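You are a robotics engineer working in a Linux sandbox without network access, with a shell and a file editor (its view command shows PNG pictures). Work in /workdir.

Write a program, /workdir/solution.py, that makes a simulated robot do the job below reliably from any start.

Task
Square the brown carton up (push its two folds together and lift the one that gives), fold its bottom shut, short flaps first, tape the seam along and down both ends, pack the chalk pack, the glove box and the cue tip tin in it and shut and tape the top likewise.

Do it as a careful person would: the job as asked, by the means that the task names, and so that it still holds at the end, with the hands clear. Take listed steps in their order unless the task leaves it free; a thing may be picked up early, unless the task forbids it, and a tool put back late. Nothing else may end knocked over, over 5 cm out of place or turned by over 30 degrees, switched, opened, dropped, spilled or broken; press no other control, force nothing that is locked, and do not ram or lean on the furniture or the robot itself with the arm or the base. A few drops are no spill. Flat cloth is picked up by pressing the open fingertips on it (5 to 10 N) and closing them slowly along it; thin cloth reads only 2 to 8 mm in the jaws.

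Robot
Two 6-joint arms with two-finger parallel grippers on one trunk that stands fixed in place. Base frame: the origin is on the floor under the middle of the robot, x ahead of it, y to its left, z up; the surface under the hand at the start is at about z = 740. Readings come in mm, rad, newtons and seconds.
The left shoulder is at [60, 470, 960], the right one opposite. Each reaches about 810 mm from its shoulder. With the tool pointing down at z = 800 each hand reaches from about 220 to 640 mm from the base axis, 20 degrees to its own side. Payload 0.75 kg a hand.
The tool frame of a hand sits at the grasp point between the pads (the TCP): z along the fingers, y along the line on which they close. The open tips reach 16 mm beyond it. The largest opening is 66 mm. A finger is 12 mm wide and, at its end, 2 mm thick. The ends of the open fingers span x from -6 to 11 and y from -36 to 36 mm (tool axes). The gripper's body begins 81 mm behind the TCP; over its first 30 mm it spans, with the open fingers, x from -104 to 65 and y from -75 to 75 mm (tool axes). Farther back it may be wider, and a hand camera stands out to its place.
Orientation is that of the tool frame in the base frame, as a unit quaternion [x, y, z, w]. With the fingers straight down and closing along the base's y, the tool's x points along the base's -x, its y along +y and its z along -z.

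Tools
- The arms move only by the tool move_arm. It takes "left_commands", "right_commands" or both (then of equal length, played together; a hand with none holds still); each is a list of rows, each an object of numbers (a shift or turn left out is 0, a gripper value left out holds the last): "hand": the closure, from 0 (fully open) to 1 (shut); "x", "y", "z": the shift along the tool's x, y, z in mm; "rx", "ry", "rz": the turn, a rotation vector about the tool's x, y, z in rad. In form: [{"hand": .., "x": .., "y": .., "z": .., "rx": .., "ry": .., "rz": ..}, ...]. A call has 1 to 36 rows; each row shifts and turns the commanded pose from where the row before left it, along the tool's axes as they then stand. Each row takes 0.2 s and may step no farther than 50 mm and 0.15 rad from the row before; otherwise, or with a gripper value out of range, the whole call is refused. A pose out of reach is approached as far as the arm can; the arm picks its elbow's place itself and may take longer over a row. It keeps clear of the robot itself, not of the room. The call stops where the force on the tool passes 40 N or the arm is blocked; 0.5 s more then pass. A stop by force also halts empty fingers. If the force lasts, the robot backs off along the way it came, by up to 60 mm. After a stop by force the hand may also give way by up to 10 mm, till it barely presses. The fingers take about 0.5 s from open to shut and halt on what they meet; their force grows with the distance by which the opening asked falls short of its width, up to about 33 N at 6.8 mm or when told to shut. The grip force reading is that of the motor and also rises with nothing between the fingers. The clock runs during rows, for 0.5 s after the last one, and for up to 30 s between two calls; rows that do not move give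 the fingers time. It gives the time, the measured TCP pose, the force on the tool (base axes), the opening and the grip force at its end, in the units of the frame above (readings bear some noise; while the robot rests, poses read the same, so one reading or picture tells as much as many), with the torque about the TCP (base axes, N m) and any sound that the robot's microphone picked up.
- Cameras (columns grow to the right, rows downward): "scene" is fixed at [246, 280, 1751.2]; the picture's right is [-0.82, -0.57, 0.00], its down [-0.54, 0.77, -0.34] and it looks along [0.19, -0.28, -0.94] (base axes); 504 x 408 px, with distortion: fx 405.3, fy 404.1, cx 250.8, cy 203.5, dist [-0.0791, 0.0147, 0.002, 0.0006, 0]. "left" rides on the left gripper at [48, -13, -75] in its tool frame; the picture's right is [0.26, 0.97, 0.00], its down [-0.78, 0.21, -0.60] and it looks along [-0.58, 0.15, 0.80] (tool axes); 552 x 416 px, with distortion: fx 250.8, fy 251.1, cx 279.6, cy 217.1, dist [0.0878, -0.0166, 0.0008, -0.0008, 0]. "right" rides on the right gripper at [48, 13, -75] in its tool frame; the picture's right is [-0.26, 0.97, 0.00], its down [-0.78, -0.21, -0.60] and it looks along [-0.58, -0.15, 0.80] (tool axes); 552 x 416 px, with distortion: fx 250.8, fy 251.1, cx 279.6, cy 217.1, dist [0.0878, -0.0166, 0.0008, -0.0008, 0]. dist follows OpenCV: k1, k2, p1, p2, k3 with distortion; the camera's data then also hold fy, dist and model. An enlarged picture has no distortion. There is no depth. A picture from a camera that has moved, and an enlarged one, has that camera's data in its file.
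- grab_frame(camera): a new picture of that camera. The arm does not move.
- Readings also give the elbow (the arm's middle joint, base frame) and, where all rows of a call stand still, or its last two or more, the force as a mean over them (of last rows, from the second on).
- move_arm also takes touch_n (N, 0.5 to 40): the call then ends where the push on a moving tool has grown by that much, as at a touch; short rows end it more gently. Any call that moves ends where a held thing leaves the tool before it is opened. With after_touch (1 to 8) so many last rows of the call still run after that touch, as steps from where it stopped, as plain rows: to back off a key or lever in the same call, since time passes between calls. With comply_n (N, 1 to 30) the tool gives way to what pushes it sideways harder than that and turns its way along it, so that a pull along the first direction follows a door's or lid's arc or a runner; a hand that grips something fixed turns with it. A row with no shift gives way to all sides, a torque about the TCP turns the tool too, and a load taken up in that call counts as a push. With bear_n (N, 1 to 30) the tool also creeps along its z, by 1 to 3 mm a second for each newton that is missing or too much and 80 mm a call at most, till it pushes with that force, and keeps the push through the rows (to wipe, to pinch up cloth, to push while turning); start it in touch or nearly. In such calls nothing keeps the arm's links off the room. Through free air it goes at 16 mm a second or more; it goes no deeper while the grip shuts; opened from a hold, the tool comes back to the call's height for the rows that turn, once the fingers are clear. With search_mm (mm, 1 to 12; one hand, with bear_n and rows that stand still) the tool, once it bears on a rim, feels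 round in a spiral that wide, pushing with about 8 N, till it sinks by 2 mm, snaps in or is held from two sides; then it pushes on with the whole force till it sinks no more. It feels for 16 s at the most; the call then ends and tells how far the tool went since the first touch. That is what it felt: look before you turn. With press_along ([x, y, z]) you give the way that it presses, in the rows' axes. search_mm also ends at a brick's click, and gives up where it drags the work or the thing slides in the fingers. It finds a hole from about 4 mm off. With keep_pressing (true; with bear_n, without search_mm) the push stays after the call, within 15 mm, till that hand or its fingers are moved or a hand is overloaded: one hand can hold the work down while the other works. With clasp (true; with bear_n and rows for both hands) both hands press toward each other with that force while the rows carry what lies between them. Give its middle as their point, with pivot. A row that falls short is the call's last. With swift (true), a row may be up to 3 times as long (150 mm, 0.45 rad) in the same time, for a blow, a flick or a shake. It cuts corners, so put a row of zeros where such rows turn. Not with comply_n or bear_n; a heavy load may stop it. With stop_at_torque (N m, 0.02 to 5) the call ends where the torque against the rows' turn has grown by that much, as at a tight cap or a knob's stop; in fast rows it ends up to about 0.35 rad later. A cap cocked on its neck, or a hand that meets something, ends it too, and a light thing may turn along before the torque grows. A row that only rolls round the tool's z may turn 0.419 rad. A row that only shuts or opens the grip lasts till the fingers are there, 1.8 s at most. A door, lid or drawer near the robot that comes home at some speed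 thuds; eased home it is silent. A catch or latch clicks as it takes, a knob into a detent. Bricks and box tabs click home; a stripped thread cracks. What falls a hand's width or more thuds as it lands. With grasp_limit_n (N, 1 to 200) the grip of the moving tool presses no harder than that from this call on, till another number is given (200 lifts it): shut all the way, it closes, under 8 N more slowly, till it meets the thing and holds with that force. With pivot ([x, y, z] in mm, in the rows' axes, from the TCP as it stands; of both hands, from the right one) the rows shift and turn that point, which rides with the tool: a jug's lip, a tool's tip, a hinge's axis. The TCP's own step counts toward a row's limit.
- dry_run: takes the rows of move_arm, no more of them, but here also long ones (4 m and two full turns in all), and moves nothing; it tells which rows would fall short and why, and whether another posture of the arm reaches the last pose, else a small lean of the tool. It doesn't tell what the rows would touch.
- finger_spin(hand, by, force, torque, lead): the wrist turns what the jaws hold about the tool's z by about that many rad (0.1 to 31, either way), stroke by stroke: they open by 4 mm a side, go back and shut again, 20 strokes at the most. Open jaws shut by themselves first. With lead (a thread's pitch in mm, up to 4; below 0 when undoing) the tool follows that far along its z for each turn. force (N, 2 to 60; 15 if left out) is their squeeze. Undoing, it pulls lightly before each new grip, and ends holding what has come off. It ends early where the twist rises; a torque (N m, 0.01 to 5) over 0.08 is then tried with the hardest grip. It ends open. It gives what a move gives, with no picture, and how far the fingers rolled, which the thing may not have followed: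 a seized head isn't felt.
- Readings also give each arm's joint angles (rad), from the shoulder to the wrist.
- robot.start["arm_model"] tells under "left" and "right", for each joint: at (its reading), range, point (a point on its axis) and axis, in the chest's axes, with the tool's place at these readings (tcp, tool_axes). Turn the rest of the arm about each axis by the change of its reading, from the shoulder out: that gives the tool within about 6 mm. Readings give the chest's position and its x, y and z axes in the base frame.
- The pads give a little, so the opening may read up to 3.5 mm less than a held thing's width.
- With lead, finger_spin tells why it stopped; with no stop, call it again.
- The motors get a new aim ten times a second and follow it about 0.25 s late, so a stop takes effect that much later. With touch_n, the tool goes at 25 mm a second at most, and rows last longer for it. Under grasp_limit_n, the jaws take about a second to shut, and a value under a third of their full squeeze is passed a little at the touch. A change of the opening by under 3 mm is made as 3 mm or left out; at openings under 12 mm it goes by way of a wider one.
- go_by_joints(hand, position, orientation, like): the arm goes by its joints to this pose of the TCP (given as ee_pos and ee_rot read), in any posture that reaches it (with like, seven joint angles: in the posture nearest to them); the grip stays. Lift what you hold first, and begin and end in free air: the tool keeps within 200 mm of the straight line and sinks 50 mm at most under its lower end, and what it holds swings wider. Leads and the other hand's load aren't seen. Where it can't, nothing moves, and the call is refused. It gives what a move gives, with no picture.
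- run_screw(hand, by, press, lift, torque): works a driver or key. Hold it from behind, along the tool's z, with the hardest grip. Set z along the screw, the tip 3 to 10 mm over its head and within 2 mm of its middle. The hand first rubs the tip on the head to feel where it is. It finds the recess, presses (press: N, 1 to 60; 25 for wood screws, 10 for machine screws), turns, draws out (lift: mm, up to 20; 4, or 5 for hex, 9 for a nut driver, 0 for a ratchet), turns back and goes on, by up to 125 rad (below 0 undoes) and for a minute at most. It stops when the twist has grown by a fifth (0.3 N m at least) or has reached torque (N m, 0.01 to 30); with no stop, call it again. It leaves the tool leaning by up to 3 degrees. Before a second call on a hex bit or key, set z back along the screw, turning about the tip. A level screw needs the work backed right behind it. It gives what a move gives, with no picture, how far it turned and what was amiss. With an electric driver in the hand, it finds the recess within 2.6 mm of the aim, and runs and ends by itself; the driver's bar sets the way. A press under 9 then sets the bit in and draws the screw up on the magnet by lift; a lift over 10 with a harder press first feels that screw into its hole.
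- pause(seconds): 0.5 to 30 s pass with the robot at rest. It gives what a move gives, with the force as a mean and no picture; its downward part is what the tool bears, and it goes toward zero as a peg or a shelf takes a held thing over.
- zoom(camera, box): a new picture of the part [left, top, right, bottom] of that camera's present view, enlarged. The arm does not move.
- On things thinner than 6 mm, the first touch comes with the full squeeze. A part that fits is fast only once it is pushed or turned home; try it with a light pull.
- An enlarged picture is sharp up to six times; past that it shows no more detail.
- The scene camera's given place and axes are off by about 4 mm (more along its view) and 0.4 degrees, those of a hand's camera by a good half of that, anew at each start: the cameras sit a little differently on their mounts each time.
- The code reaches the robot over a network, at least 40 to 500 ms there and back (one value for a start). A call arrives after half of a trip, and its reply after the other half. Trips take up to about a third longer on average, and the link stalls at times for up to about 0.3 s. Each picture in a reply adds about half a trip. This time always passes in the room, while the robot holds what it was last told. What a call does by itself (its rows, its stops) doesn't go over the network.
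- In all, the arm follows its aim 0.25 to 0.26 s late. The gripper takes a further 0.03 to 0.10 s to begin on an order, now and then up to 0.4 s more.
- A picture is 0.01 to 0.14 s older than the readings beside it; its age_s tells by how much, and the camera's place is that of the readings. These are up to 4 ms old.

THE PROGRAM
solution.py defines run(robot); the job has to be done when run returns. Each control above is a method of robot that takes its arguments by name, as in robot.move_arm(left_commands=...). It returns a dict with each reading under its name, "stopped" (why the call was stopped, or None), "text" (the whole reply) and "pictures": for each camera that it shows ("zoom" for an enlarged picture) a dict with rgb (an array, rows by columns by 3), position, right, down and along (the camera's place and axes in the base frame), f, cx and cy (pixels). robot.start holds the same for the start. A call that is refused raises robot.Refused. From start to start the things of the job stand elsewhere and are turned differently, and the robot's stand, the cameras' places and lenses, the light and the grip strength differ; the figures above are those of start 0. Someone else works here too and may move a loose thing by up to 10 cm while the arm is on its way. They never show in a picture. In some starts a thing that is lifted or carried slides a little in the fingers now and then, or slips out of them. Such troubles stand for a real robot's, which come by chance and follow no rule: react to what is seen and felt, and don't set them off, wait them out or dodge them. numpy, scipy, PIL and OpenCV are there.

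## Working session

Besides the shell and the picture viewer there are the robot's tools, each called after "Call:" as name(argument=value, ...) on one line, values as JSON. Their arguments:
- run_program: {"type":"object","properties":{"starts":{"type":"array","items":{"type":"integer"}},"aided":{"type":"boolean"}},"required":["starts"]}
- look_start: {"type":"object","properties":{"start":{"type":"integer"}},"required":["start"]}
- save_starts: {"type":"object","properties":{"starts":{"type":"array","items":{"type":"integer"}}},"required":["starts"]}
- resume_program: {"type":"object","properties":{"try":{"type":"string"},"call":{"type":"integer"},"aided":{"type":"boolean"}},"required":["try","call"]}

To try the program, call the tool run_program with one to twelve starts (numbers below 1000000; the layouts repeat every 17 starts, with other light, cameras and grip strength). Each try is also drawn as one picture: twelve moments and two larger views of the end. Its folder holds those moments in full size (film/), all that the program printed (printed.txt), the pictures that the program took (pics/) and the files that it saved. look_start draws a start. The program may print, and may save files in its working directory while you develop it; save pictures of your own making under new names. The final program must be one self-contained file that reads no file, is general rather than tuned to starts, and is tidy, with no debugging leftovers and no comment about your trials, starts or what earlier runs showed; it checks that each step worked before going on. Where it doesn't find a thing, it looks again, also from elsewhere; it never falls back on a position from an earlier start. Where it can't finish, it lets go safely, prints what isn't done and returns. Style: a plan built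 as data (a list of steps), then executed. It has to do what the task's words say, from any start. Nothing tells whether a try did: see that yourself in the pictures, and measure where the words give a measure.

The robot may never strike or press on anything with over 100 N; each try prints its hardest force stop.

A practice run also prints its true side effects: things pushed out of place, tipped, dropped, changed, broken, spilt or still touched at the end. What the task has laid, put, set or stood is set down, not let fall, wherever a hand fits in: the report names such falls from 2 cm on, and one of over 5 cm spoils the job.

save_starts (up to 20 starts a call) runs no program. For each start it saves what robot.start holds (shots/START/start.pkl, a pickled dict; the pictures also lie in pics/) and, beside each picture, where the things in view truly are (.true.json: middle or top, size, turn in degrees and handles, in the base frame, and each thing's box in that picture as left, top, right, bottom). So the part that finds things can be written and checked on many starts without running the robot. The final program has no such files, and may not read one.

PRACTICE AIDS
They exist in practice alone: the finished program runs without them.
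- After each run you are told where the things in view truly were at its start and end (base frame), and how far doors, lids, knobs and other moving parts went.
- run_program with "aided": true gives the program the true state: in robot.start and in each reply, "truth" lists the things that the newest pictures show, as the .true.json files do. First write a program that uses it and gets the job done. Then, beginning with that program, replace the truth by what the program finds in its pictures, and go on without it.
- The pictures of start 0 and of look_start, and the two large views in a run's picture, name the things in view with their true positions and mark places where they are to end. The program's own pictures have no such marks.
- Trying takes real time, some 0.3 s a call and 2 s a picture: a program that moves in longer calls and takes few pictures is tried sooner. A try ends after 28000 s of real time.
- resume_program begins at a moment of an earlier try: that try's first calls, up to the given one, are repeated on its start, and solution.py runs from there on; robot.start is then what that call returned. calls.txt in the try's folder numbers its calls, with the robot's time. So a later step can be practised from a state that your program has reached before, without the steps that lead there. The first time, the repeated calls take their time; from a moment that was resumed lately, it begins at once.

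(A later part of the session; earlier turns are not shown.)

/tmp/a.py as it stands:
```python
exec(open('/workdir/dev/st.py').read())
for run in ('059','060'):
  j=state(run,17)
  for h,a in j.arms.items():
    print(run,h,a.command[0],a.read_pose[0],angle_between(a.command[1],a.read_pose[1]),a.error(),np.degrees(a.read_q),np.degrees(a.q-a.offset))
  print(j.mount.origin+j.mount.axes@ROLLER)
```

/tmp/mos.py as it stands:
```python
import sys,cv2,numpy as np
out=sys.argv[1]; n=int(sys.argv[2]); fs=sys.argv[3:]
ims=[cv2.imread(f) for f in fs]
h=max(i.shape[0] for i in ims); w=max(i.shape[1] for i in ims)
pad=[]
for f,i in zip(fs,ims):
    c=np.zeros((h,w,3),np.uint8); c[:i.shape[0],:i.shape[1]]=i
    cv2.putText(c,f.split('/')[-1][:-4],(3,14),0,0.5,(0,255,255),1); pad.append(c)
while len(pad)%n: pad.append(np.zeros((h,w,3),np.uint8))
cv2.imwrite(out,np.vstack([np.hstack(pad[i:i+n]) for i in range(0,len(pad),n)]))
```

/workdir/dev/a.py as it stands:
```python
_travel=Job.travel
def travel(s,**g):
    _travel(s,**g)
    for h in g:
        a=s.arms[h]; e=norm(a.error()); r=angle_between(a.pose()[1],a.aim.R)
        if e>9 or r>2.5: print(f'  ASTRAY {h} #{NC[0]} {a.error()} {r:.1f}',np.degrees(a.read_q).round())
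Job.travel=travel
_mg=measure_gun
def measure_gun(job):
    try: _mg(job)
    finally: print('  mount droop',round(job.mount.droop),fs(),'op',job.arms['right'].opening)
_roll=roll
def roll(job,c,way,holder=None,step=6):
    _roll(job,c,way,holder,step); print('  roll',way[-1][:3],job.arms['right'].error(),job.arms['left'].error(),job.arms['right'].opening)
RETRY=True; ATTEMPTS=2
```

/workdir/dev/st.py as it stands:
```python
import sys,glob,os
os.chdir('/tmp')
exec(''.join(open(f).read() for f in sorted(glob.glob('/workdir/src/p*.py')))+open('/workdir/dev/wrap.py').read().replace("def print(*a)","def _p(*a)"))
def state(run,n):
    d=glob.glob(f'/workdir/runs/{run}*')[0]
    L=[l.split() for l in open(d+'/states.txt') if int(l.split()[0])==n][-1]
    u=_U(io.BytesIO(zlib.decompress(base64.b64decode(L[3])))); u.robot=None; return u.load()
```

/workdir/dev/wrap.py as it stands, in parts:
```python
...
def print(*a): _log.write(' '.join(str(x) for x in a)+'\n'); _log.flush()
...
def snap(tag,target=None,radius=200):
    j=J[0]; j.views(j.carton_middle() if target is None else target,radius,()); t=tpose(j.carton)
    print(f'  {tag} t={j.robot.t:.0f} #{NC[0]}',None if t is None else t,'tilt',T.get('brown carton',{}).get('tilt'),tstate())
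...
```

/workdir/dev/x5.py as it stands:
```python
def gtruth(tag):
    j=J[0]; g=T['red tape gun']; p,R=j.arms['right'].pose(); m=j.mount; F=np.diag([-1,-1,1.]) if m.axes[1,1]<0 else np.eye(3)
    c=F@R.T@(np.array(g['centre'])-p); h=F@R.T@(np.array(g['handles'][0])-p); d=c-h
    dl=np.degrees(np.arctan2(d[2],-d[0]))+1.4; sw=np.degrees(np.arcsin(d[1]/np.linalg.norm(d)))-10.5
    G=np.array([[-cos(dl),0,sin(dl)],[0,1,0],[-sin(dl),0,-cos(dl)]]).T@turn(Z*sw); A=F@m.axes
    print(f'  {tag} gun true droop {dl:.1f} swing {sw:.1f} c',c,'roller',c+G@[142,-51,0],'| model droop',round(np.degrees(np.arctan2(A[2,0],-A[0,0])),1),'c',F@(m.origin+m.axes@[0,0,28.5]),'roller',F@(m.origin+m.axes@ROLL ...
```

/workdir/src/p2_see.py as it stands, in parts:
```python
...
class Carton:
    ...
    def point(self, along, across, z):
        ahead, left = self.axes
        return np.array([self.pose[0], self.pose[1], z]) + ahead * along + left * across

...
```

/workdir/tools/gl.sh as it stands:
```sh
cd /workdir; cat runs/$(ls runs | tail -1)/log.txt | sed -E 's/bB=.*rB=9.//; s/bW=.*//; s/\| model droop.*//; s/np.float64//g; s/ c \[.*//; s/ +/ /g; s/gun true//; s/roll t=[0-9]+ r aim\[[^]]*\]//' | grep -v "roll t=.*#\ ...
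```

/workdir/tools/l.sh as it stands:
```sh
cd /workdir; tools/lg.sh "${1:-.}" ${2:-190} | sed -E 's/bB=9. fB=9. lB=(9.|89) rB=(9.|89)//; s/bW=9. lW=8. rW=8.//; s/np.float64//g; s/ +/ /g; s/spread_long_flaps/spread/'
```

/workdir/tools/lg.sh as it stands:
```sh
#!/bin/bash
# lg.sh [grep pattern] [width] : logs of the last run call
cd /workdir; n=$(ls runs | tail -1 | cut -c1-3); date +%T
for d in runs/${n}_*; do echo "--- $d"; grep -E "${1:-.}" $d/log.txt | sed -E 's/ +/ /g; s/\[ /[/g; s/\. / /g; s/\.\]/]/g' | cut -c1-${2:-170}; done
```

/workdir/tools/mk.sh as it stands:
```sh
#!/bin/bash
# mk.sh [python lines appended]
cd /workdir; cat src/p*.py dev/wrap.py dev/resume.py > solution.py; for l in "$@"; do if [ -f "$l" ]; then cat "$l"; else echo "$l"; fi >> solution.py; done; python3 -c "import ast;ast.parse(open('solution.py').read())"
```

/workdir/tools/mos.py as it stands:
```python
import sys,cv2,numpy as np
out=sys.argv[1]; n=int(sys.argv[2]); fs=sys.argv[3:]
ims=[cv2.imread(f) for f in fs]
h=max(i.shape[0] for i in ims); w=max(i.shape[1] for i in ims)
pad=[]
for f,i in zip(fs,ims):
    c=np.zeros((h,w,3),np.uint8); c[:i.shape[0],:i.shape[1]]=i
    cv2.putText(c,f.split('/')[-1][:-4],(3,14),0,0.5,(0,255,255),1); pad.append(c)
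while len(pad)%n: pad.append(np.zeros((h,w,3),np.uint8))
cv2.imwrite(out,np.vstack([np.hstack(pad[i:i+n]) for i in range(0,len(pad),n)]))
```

```bash
cd /workdir; tools/l.sh "==|Setback|GAVE|EXC|ASTRAY|STOP|SHORT|REJECT|mount|roll|SOUND|trims" 170
```

```text
17:50:43
--- runs/070_start0
== 0 learn how the arms and cameras are misread t=0 #0
 ASTRAY left #13 [2.7 2.1 -8.6] 1.0 [-39 43 64 -43 58 -54]
 ASTRAY left #19 [1.6 0.3 -8.9] 1.2 [-54 31 68 -8 47 -136]
 trims 37 res 0.22 err [-2.3 2.9 0.1] [1.2 -0.3 0.1 -2.7 1.8 4.3] [-0.6 -0 0.1 2.4 0.1 -3.1]
== 1 clear the work area t=132 #81
== 2 square the carton up t=183 #110
== 3 stand it bottom up t=232 #132
== 4 fold the bottom's short flaps t=255 #146
== 5 fold the bottom's long flaps t=282 #160
== 6 tape the bottom t=333 #187
 mount droop 74 n25 s0.74 d1.4 op 21.6
 roll (134, -40, 15) [-2.1 -1.6 -2.3] [-3 -2.2 -3.1] 21.6
 SOUND heard 384.7 rip, rip, rip, rip
 roll (65, 12, 38) [-6.9 -2.9 -2.3] [-3 -1.6 -3.1] 22.6
 SOUND heard 392.3 rip
 SOUND heard 397.1 rip, rip, rip, rip
 roll (-70, 12, 44) [-2.9 -4 -1.4] [-0.7 1.2 -6.9] 22.6
 SOUND heard 408.2 rip, rip
 roll (-126, -42, 55) [25 -0.7 25.9] [-1 -1.4 1.4] 21.8
 SOUND heard 412.0 rip
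 roll (-126, -42, 33) [36 0.5 28.7] [-1.1 -1.2 1.4] 22.3
 SOUND heard 415.1 rip
 roll (-150, 40, 40) [2.4 -3 -0.6] [-6.2 -3.1 0.4] 21.6
 SOUND heard 417.2 snap
 roll (-195, 50, 55) [-0.5 -2.2 -1.2] [-6.2 -3.2 0.4] 21.6
== 7 put the tape gun back t=420 #217
== 8 check the bottom's tape t=451 #226
 mount droop 80 n25 s0.86 d1.4 op 21.6
 roll (134, -40, 15) [-3 -2.7 -0.7] [-2.1 -1.1 -3.4] 21.6
 SOUND heard 518.6 rip, rip, rip, rip, rip
 roll (65, 12, 38) [-7.4 -3.5 -2.9] [-2.1 -0.1 -3.4] 22.6
 SOUND heard 531.0 rip, rip, rip, rip
 roll (-70, 12, 44) [-6.2 -3.9 -2.1] [-1.1 1.5 -6.4] 22.6
 SOUND heard 542.2 rip, rip
 roll (-126, -42, 55) [24.6 -1.6 22.4] [0 -0.4 1.5] 22.1
 SOUND heard 546.1 rip
 roll (-126, -42, 33) [34.1 1 28.1] [0 -0.3 1.4] 22.3
 SOUND heard 548.6 rip
 roll (-150, 40, 40) [-0.6 -4.8 1.4] [-0.5 -0.2 1.4] 21.8
 SOUND heard 550.8 snap
 roll (-195, 50, 55) [0 -2.4 3.2] [-0.7 -0.1 1.2] 21.8
Setback while trying to check the bottom's tape: no tape on the near end
 mount droop 75 n18 s0.75 d1.3 op 21.6
 roll (134, -40, 15) [-2.8 -1.4 -1.9] [-3.6 0.8 -3.2] 21.6
 SOUND heard 673.3 rip, rip, rip, rip
 roll (65, 12, 38) [-6.6 -4.4 -2.3] [-3.4 0.4 -3.3] 22.6
 SOUND heard 680.8 rip
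 SOUND heard 685.7 rip, rip, rip, rip
 roll (-70, 12, 44) [-4.5 -4.1 -1.8] [-0.9 1.3 -6.4] 22.6
 SOUND heard 696.9 rip, rip
 roll (-126, -42, 55) [25.4 -1.4 25 ] [-12 -5.5 1.5] 21.8
 SOUND heard 700.9 rip
 roll (-126, -42, 33) [37.1 0.2 27.6] [-12.7 -5.4 1.2] 22.3
 SOUND heard 704.0 rip
 roll (-150, 40, 40) [-0.2 -4.5 0.3] [-4.3 -1.2 1.5] 21.8
 SOUND heard 706.1 snap
 roll (-195, 50, 55) [1.7 -3.6 0 ] [-4.1 -1.1 1.5] 21.8
Setback while trying to check the bottom's tape: no tape on the near end
GAVE UP
--- runs/070_start1
== 0 learn how the arms and cameras are misread t=0 #0
 trims 37 res 0.19 err [-3.5 -0.2 0.3] [0.7 -0 0.2 -2 1.1 2.2] [0.9 0.5 -0.4 -2.4 1.4 -0.9]
== 1 clear the work area t=134 #81
== 2 square the carton up t=139 #84
== 3 stand it bottom up t=189 #106
== 4 fold the bottom's short flaps t=214 #120
== 5 fold the bottom's long flaps t=242 #134
== 6 tape the bottom t=294 #161
 mount droop 78 n5 s1.00 d1.5 op 21.8
 roll (134, -40, 15) [-2.4 -1.9 -0.4] [-2.1 -2.3 -1.2] 21.8
 SOUND heard 341.4 rip, rip, rip, rip
 roll (65, 12, 38) [-8 -4 -2.6] [-2 -1.3 -1.4] 22.9
 SOUND heard 353.8 rip, rip, rip, rip
 roll (-70, 12, 44) [-6.7 -6.4 -2.6] [1.7 1 -4.6] 22.9
 SOUND heard 365.0 rip, rip
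 roll (-126, -42, 55) [-0 0.4 5.8] [1.7 -0.7 2.8] 22.9
 SOUND heard 369.0 snap
 roll (-126, -42, 33) [-3.8 1.3 5.4] [1.8 -0.5 2.7] 22.9
 roll (-150, 40, 40) [-0.4 -3.3 2.7] [1.9 0.1 2.9] 22.9
== 7 put the tape gun back t=375 #189
== 8 check the bottom's tape t=397 #197
== 9 stand it on its bottom t=410 #213
 SOUND heard 433.0 thud
== 10 spread the top's long flaps t=441 #228
Setback while trying to spread the top's long flaps: a long flap does not stay spread
== 11 pack the chalk pack t=519 #270
== 12 pack the glove box t=558 #291
== 13 pack the cue tip tin t=608 #317
== 14 fold the top's short flaps t=649 #339
== 15 fold the top's long flaps t=697 #367
== 16 tape the top t=751 #394
 mount droop 76 n26 s0.87 d5.1 op 21.8
 roll (134, -40, 15) [-2.7 -2.3 -0.4] [-1.2 -0.3 -1.5] 21.8
 SOUND heard 797.4 rip, rip, rip, rip
 roll (65, 12, 38) [-4.9 -5.1 0.1] [-1.1 -0.2 -1.6] 22.9
 SOUND heard 809.8 rip, rip, rip, rip
 roll (-70, 12, 44) [-5.5 -4.7 -0.1] [0.7 2.6 -5.1] 22.9
 SOUND heard 821.0 rip, rip, rip, rip
 roll (-126, -42, 55) [-2.7 -1.2 1.6] [0.9 -0.1 2.3] 23.3
 SOUND heard 824.9 snap
 roll (-126, -42, 33) [-5 1.1 4.7] [0.9 -0.1 2.3] 23.7
 roll (-150, 40, 40) [2.3 -4.7 4.5] [0.7 -0 2.2] 22.9
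== 17 put the tape gun back t=831 #422
== 18 check the top's tape t=853 #430
== 19 take the hands clear t=862 #438
== end t=867 #439
--- runs/070_start2
== 0 learn how the arms and cameras are misread t=0 #0
 ASTRAY left #17 [-2.4 -2.6 -10.3] 0.9 [-57 40 53 -6 53 -138]
 ASTRAY left #19 [1.8 -0.1 -9.1] 1.1 [-65 35 71 14 36 -148]
 trims 37 res 0.22 err [0.3 -1.6 -0 ] [-0.6 0.2 -0 1.7 -0.5 0.1] [0.9 -0 0.3 -2.7 -0.5 1.4]
== 1 clear the work area t=113 #80
== 2 square the carton up t=136 #96
== 3 stand it bottom up t=180 #118
== 4 fold the bottom's short flaps t=203 #133
== 5 fold the bottom's long flaps t=226 #147
== 6 tape the bottom t=271 #174
 mount droop 76 n17 s0.49 d1.5 op 21.8
 roll (134, -40, 15) [-4.9 -1.5 -2.6] [-0.9 -0.5 -2.6] 21.8
 SOUND heard 314.9 rip, rip, rip, rip
 roll (65, 12, 38) [-6.4 -2.8 -2.6] [-0.8 -0.3 -2.8] 22.7
 SOUND heard 326.9 rip, rip, rip
 roll (-70, 12, 44) [-8.6 -1.5 -3.7] [1.2 1.7 -5.9] 22.7
 SOUND heard 330.8 rip
 SOUND heard 337.6 rip
 roll (-126, -42, 55) [-8.3 21.3 26.2] [15.9 7.3 1.6] 21.8
 roll (-126, -42, 33) [-5.2 29.1 38 ] [15.8 7.2 1.5] 22.0
 roll (-150, 40, 40) [-0.4 -1.5 -0.5] [15.5 6.9 1.8] 21.8
 SOUND heard 345.7 snap
 roll (-195, 50, 55) [0.2 -1 1.1] [15.5 6.9 1.8] 21.8
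== 7 put the tape gun back t=349 #203
 ASTRAY right #205 [1.9 -5.4 -9.6] 1.8 [-8 30 51 13 86 146]
== 8 check the bottom's tape t=375 #212
 carton #216 [68.9 150.5 43.8 91.3 90 90 90 90 ] n0 s0.00 d10.0 REJECT err [-654.5 247.5 17.8] 
 carton #220 [53.9 160.5 27.8 91.3 90 90 90 90 ] n0 s0.00 d10.0 REJECT err [-669.5 257.5 1.8] 
 carton #224 [177.6 158 81.8 91.3 90 90 90 90 ] n0 s0.00 d10.0 REJECT err [-545.7 255 55.8] 
Setback while trying to check the bottom's tape: the carton is not to be seen as it should be
 carton #228 [108.9 170.5 99.8 91.3 90 90 90 90 ] n0 s0.00 d10.0 REJECT err [-614.5 267.5 73.8] 
 carton #232 [48.9 140.5 23.8 91.3 90 90 90 90 ] n0 s0.00 d10.0 REJECT err [-674.5 237.5 -2.2] 
 carton #236 [68.9 170.5 19.8 91.3 90 90 90 90 ] n0 s0.00 d10.0 REJECT err [-654.5 267.5 -6.2] 
Setback while trying to check the bottom's tape: the carton is not to be seen as it should be
GAVE UP
```

```bash
cd /workdir; ls runs/070_start2/film runs/070_start0/film; grep -nE "^(19[0-9]|20[0-9]|21[0-2]) " runs/070_start2/calls.txt | cut -c1-150
```

```text
runs/070_start0/film:
00_0s.png
01_30s.png
02_56s.png
03_99s.png
04_131s.png
05_177s.png
06_225s.png
07_316s.png
08_397s.png
09_562s.png
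10_657s.png
11_761s.png

runs/070_start2/film:
00_0s.png
01_16s.png
02_39s.png
03_66s.png
04_90s.png
05_113s.png
06_134s.png
07_163s.png
08_209s.png
09_263s.png
10_322s.png
11_388s.png
190:190 300.6 s grab_frame
191:191 300.9 s grab_frame
192:192 303.9 s move_arm
193:193 305.5 s move_arm
194:194 308.4 s move_arm
195:195 314.9 s move_arm
196:196 322.3 s move_arm
197:197 326.9 s move_arm
198:198 330.8 s move_arm
199:199 337.6 s move_arm
200:200 341.4 s move_arm
201:201 343.7 s move_arm
202:202 345.7 s move_arm
203:203 348.6 s move_arm
204:204 356.5 s move_arm
205:205 357.4 s move_arm
206:206 363.5 s move_arm
207:207 365.1 s move_arm
208:208 367.4 s move_arm
209:209 369.8 s move_arm
210:210 375.4 s move_arm
211:211 375.4 s zoom
212:212 375.5 s grab_frame
```

View /workdir/runs/070_start2/film.png

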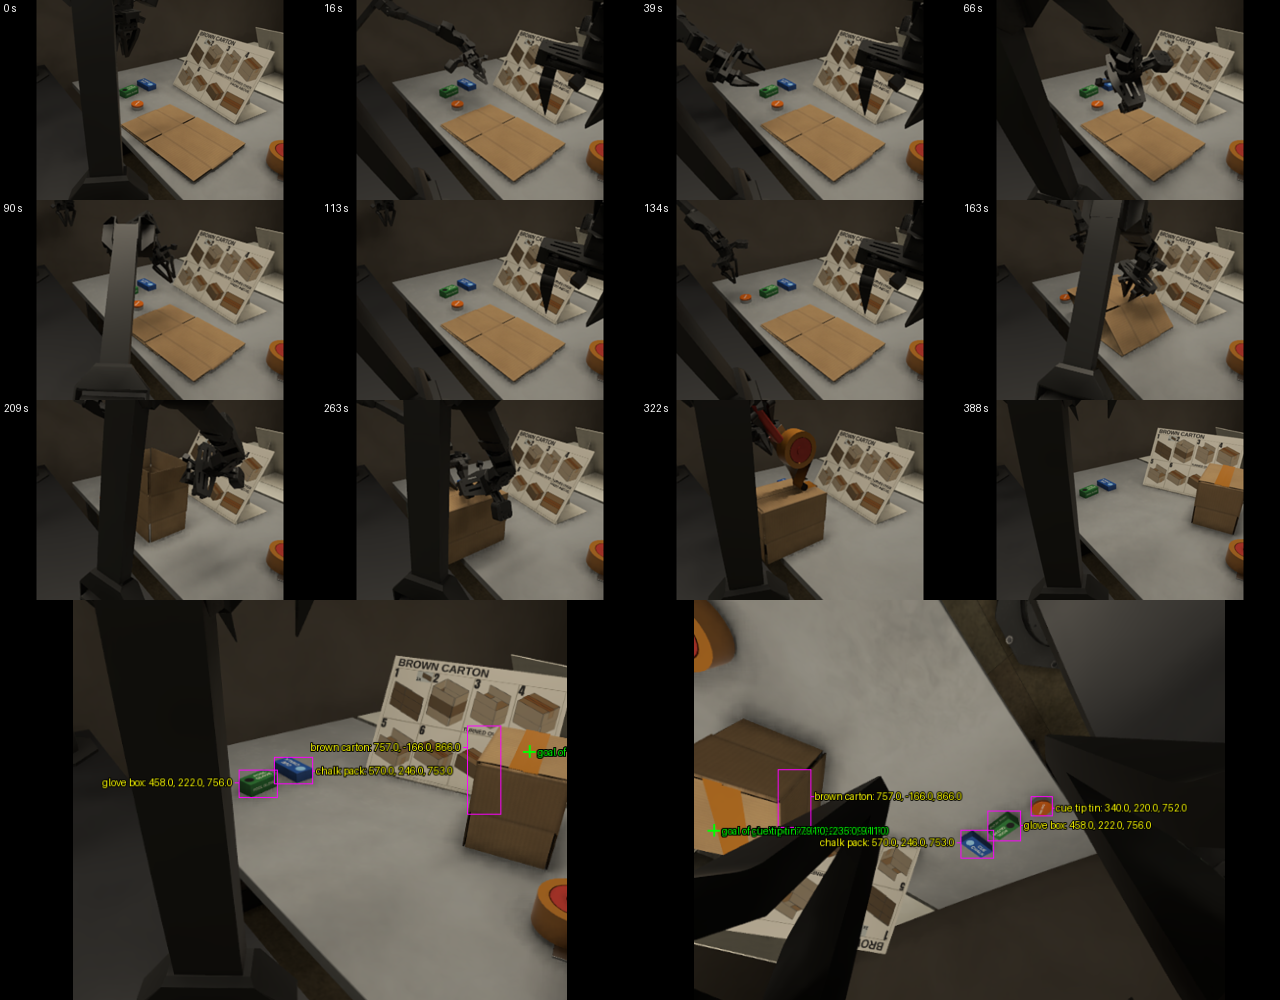

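```bash
cd /workdir; cat > dev/g2.py <<'E'
_roll2=roll
def roll(job,c,way,holder=None,step=6):
    if holder is not steadier: return _roll2(job,c,way,holder,step)
    st=step if isinstance(step,tuple) else (step,)
    for i,w in enumerate(way):
        _roll2(job,c,(w,),holder,st[min(i,len(st)-1)]); a=job.arms['right']
        print('     F',np.array(job.robot.last['right_ft_force']),'q',np.degrees(a.read_q).round(),'dq',np.degrees(a.read_q+a.offset-a.q).round(1),'tcp',a.read_pose[0], job.robot.last['text'].count('\n'))
        snap('s',c.point(-110,0,c.crease+20),150); gtruth('')
RETRY=False
E
python3 - <<'E'
import glob,subprocess
d='/workdir/runs/070_start0'
L=[l.split() for l in open(d+'/states.txt') if int(l.split()[0])==6][-1]
open('/workdir/dev/resume.py','w').write(f'RESUME=(6,{L[1]},{L[2]},{L[3]!r})\n'); print(L[:3])
E
cat > tools/res.py <<'E'
import sys,glob
a=sys.argv[1]; d=glob.glob('/workdir/runs/'+(a.replace('/','_start') if '/' in a else a+'*'))[0]; n=int(sys.argv[2]); m=int(sys.argv[3]) if len(sys.argv)>3 else n
L=[l.split() for l in open(d+'/states.txt') if int(l.split()[0])==n][-1]
open('/workdir/dev/resume.py','w').write(f'RESUME=({m},{L[1]},{L[2]},{L[3]!r})\n')
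print(d,'call',L[1],'t',L[2],[l.strip()[:60] for l in open(d+'/calls.txt') if l.split()[0]==L[1]])
E
python3 tools/res.py 070/0 6; tools/mk.sh dev/a.py dev/x5.py dev/g2.py "LAST=6"
```

```text
['6', '187', '333.4']
/workdir/runs/070_start0 call 187 t 333.4 ['187 334.4 s grab_frame']
```

Call:
resume_program(try="070_start0", call=187, aided=true)

```text
start 0: the program ran to its end; ended at 433 s after 53 calls; force stops 0; side effects: tape gun is still touched; picture: runs/071_start0/film.png
truly, at the start (base frame, mm): brown carton middle [453.0, -30.0, 742.0], turned -91.0 degrees; chalk pack middle [568.0, 332.0, 753.0], turned 122.0 degrees; brown carton inside top [408.0, -29.0, 818.0], turned -91.0 degrees; glove box middle [475.0, 191.0, 756.0], turned 31.0 degrees; cue tip tin middle [331.0, 147.0, 752.0], turned -173.0 degrees; brown carton back bottom flap middle [361.0, -178.0, 751.0], turned to 0.0 degrees (shut 90.0, open 0.0); brown carton front bottom flap middle [364.0, -28.0, 742.0], turned to 0.0 degrees (shut 90.0, open 0.0); brown carton left bottom flap middle [369.0, 7.0, 748.0], turned to 0.0 degrees (shut 90.0, open 0.0); brown carton back wall middle [450.0, -180.0, 751.0], turned to 178.0 degrees (shut 90.0, open 0.0); brown carton left wall middle [454.0, 5.0, 748.0], turned to 2.0 degrees (shut 90.0, open 0.0); brown carton back top flap middle [539.0, -182.0, 751.0], turned to 0.0 degrees (shut 90.0, open 0.0); brown carton left top flap middle [539.0, 3.0, 748.0], turned to 0.0 degrees (shut 90.0, open 0.0); brown carton front top flap middle [542.0, -32.0, 742.0], turned to 0.0 degrees (shut 90.0, open 0.0)
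truly, at the end (base frame, mm): brown carton middle [343.0, -32.0, 866.0], turned -179.0 degrees; chalk pack middle [568.0, 332.0, 753.0], turned 122.0 degrees; brown carton inside top [345.0, -109.0, 911.0], turned -179.0 degrees; glove box middle [462.0, 234.0, 756.0], turned 0.0 degrees; cue tip tin middle [346.0, 221.0, 752.0], turned 173.0 degrees; brown carton front bottom flap middle [344.0, -70.0, 917.0], turned to 90.4 degrees (shut 90.0, open 0.0); red tape gun middle [54.0, -124.0, 1094.0], turned -6.0 degrees; brown carton left bottom flap middle [418.0, -107.0, 913.0], turned to 91.0 degrees (shut 90.0, open 0.0); brown carton back bottom flap middle [344.0, -148.0, 917.0], turned to 90.2 degrees (shut 90.0, open 0.0); brown carton right bottom flap middle [270.0, -110.0, 913.0], turned to 90.9 degrees (shut 90.0, open 0.0); brown carton back wall middle [345.0, -186.0, 866.0], turned to 90.5 degrees (shut 90.0, open 0.0); brown carton right wall middle [232.0, -111.0, 866.0], turned to 89.5 degrees (shut 90.0, open 0.0); brown carton front top flap middle [343.0, -33.0, 778.0], turned to 0.9 degrees (shut 90.0, open 0.0); brown carton left top flap middle [456.0, -107.0, 782.0], turned to -0.0 degrees (shut 90.0, open 0.0); brown carton back top flap middle [345.0, -185.0, 778.0], turned to 0.8 degrees (shut 90.0, open 0.0); brown carton right top flap middle [232.0, -111.0, 782.0], turned to -0.0 degrees (shut 90.0, open 0.0)
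truly, parts that move: brown carton back bottom flap turns from 90 (shut) to 0 (open) degrees: 0 at the start, 0 to 90.3 on the way, 90.2 at the end; brown carton front bottom flap turns from 90 (shut) to 0 (open) degrees: 0 at the start, -1.1 to 90.4 on the way, 90.4 at the end; brown carton left bottom flap turns from 90 (shut) to 0 (open) degrees: 0 at the start, 0 to 150.1 on the way, 91 at the end; brown carton back wall turns from 90 (shut) to 0 (open) degrees: 178 at the start, 45 to 178 on the way, 90.5 at the end; brown carton left wall turns from 90 (shut) to 0 (open) degrees: 2 at the start, 2 to 135 on the way, 89.4 at the end; brown carton back top flap turns from 90 (shut) to 0 (open) degrees: 0 at the start, -1.1 to 1 on the way, 0.8 at the end; brown carton left top flap turns from 90 (shut) to 0 (open) degrees: 0 at the start, 0 to 0 on the way, -0 at the end; brown carton front top flap turns from 90 (shut) to 0 (open) degrees: 0 at the start, 0 to 3.7 on the way, 0.9 at the end
```

```bash
cd /workdir; cat runs/071*/log.txt | sed -E 's/bB=.*//; s/fB=.*//; s/np.float64//g; s/ +/ /g' | cut -c1-220; ls runs/071*/pics | grep png | tail -14
```

```text
== 6 tape the bottom t=334 #188
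 carton #191 [ 340.5 -111.6 0.2 90.3 51.6 88. 49.2 88. ] n238 s0.98 d1.3 err [-2.5 1.1 0.2] 
 tape gun #194 [ 444.3 -497.2 13.9] n233 s0.82 d1.6 err [0.3 3.8 0.9] 
 tape gun #197 [ 444.1 -499.1 13.8] n233 s0.81 d1.0 err [0.1 1.9 0.8] 
 carton #205 [ 340.6 -111.8 0.2 90.3 51. 87.9 51.3 88.1] n147 s0.99 d0.9 err [-2.4 1. 0.2] 
 mount droop 73 n28 s0.78 d1.4 op 21.6
 roll (134, -40, 15) [-1.9 -2.5 -1.8] [-3.3 -1.8 -3.2] 21.6
 SOUND heard 385.1 rip, rip, rip, rip
 roll (65, 12, 38) [-7.4 -4. -2.6] [-3.3 -1.4 -3.2] 22.6
 SOUND heard 392.7 rip
 SOUND heard 397.5 rip, rip, rip, rip
 roll (-70, 12, 44) [-3.3 -2.9 -1.7] [ 0.1 1.4 -7. ] 22.6
 SOUND heard 403.6 rip
 roll (-95, 12, 46) [-1.9 -2.3 -1.7] [ 0.2 -0.9 1.6] 22.6
 F [2.3 1.3 7.4] q [105. -10. 101. -45. 82. 16.] dq [ 0.4 -0.2 0.5 -0.1 0.2 1.2] tcp [ 106.3 -111.8 1118.6] 21
 s t=404 #215 [ 343. -112.8 0. ] tilt 90 
 gun true droop 75.6 swing 5.7 c [-26.7 24.3 78.2] roller [-63.1 -12.3 220. ] | model droop 72.9 c [-25.5 17.1 82. ] roller [-67.4 -33.9 217.7] op 22.6
 roll (-104, 12, 47) [-2.3 -3.8 -2.8] [-0.1 -0.8 1.5] 21.6
 F [ 0.4 1.1 -1.6] q [111. -8. 103. -52. 85. 21.] dq [ 0.7 0.1 0.6 -0.1 0.5 0.9] tcp [ 90.7 -111.8 1114. ] 20
 s t=405 #217 [ 343. -112.8 0. ] tilt 90 
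 gun true droop 75.0 swing 1.1 c [-28. 18.3 80.7] roller [-65. -30.1 218.8] | model droop 72.9 c [-25.5 17.1 82. ] roller [-67.4 -33.9 217.7] op 21.6
 roll (-118, 11, 49) [-0.6 -4.4 -3.5] [-0.1 -0.9 1.5] 21.6
 F [-0.3 1.2 -2.3] q [115. -6. 104. -55. 87. 25.] dq [ 0.6 0.1 0.9 -0.2 0.4 1.2] tcp [ 71.1 -112.1 1106.9] 20
 s t=408 #219 [ 343. -112.8 0. ] tilt 90 
 gun true droop 75.1 swing 0.4 c [-28.3 17.4 81. ] roller [-64.9 -32.5 218.5] | model droop 72.9 c [-25.5 17.1 82. ] roller [-67.4 -33.9 217.7] op 21.6
 roll (-130, 5, 53) [ 2.9 -1.5 2. ] [-0.2 -0.9 1.5] 21.6
 F [ 0.7 1.1 -0.9] q [120. -2. 105. -58. 90. 30.] dq [ 0.5 0.3 0.7 -0.9 0.4 0.4] tcp [ 47.4 -110.2 1093. ] 20
 s t=410 #221 [ 343. -112.8 0. ] tilt 90 
 gun true droop 75.8 swing -0.2 c [-27.6 16.6 81.1] roller [-62.3 -34.8 218.7] | model droop 72.9 c [-25.5 17.1 82. ] roller [-67.4 -33.9 217.7] op 21.6
 roll (-134, -8, 57) [ 2.4 -2.3 2.3] [-0.2 -1. 1.5] 21.6
 F [ 0.8 1.2 -2.2] q [123. 2. 107. -60. 91. 36.] dq [ 0.4 0.4 0.3 -0.6 0.7 0.2] tcp [ 31.4 -109.8 1068.6] 20
 s t=412 #223 [ 343. -112.8 0. ] tilt 90 
 gun true droop 75.4 swing 0.2 c [-28.5 16.8 81.8] roller [-64.4 -33.7 219.4] | model droop 72.9 c [-25.5 17.1 82. ] roller [-67.4 -33.9 217.7] op 21.6
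 roll (-126, -14, 55) [1.6 3.3 8.7] [-0. -0.6 1.3] 21.8
 F [-11.2 3.9 1.1] q [123. 2. 109. -64. 91. 36.] dq [ 1.2 0.7 0.1 -1.7 1. 0.1] tcp [ 40. -107.7 1071.1] 20
 s t=414 #225 [ 343. -112.8 0. ] tilt 90 
 gun true droop 74.4 swing -2.0 c [-29. 14.3 81.7] roller [-66.7 -41.7 216.6] | model droop 72.9 c [-25.5 17.1 82. ] roller [-67.4 -33.9 217.7] op 21.8
 roll (-126, -42, 55) [-0.1 19.4 28. ] [3.7 1.5 1.1] 21.6
 F [-17.4 1.5 13.3] q [124. 3. 112. -67. 89. 39.] dq [ 2.2 -0.3 -0.4 -4.1 1.2 -0.7] tcp [ 34.3 -103.2 1057.6] 20
 s t=416 #227 [ 346. -110.8 -0. ] tilt 90 
 gun true droop 70.3 swing 0.2 c [-33.5 17. 77.8] roller [-81.4 -33.6 211.7] | model droop 72.9 c [-25.5 17.1 82. ] roller [-67.4 -33.9 217.7] op 21.6
 roll (-126, -42, 42) [-3.4 23.3 32. ] [3.7 1.5 1.1] 21.6
 F [-14.4 -0.8 9.4] q [115. -7. 108. -58. 81. 27.] dq [ 3.5 -1.4 -0.9 -4.1 0.7 -0.7] tcp [ 72.4 -104.5 1098.5] 20
 s t=419 #229 [ 346. -110.8 -0. ] tilt 90 
 gun true droop 69.6 swing -0.6 c [-34.3 17.1 77.9] roller [-83.8 -35.3 210.5] | model droop 72.9 c [-25.5 17.1 82. ] roller [-67.4 -33.9 217.7] op 21.6
 roll (-126, -42, 33) [-0.7 28.2 38. ] [3.8 1.5 1.1] 21.8
 F [-15.5 -2.6 16.3] q [106. -12. 105. -48. 75. 15.] dq [ 3.4 -2.3 -1.2 -4.1 -0.4 -1. ] tcp [ 107.1 -104.7 1122.7] 20
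 s t=421 #231 [ 346. -110.8 -0. ] tilt 90 
 gun true droop 67.8 swing -2.0 c [-36.6 14.6 76.6] roller [-89.6 -41.4 206.3] | model droop 72.9 c [-25.5 17.1 82. ] roller [-67.4 -33.9 217.7] op 21.8
 roll (-145, -42, 34) [2.4 2.2 5.5] [3.4 1.3 1.3] 21.6
 F [ 0.8 -1.9 -3.4] q [105. -10. 104. -42. 77. 18.] dq [ 0.7 -0.2 -0.1 -1.1 0.4 0.6] tcp [ 97. -109.8 1093.7] 20
 s t=423 #233 [ 346. -111.8 -0. ] tilt 90 
 gun true droop 69.3 swing 0.2 c [-34.5 17.4 76.5] roller [-84.8 -33. 209.5] | model droop 72.9 c [-25.5 17.1 82. ] roller [-67.4 -33.9 217.7] op 21.6
 roll (-150, -20, 36) [ 2.2 -3.4 0.2] [3.4 1.3 1.2] 21.6
 F [ 2.2 -4.7 -8.2] q [108. -9. 102. -43. 82. 19.] dq [ 0.6 -0.3 0.8 -0.8 0.3 0.8] tcp [ 85.3 -112.8 1107.4] 20
 s t=425 #235 [ 346. -111.8 -0. ] tilt 90 
 gun true droop 69.4 swing 0.5 c [-34.7 18.4 76.7] roller [-84.9 -31.3 210. ] | model droop 72.9 c [-25.5 17.1 82. ] roller [-67.4 -33.9 217.7] op 21.6
 roll (-150, 40, 40) [ 2.1 -3.2 1.7] [3.4 1.2 1.2] 21.6
 F [ 1.3 -5.1 -7.6] q [113. -7. 92. -47. 92. 15.] dq [ 1.2 -0.2 1. -1.3 0.4 0.5] tcp [ 68.8 -113.5 1159.7] 20
 s t=426 #237 [ 346. -111.8 -0. ] tilt 90 
 gun true droop 69.0 swing 0.1 c [-34.9 17.3 76.2] roller [-85.8 -33.5 208.8] | model droop 72.9 c [-25.5 17.1 82. ] roller [-67.4 -33.9 217.7] op 21.6
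 SOUND heard 429.1 snap
 roll (-195, 50, 55) [ 1.1 -0.8 2.7] [3.5 1.3 1.2] 21.6
 F [ 4.2 -4.7 -7. ] q [130. 5. 89. -58. 103. 28.] dq [ 0.7 0.6 0.2 -0.9 0.7 0.4] tcp [ -25.1 -111.1 1132.7] 21
 s t=429 #239 [ 346. -111.8 -0. ] tilt 90 
 gun true droop 69.2 swing 0.3 c [-34.8 17.3 76.9] roller [-85.3 -33. 209.8] | model droop 72.9 c [-25.5 17.1 82. ] roller [-67.4 -33.9 217.7] op 21.6
== end t=433 #240
242_right.png
253_zoom.png
255_zoom.png
257_zoom.png
259_zoom.png
261_zoom.png
263_zoom.png
265_zoom.png
268_zoom.png
270_zoom.png
272_zoom.png
274_zoom.png
276_zoom.png
278_zoom.png
```

```bash
cd /workdir; p=runs/071_start0/pics; python3 tools/mos.py /tmp/m.png 3 $p/259_zoom.png $p/261_zoom.png $p/263_zoom.png $p/265_zoom.png $p/268_zoom.png $p/272_zoom.png
```

```text
(no output)
```

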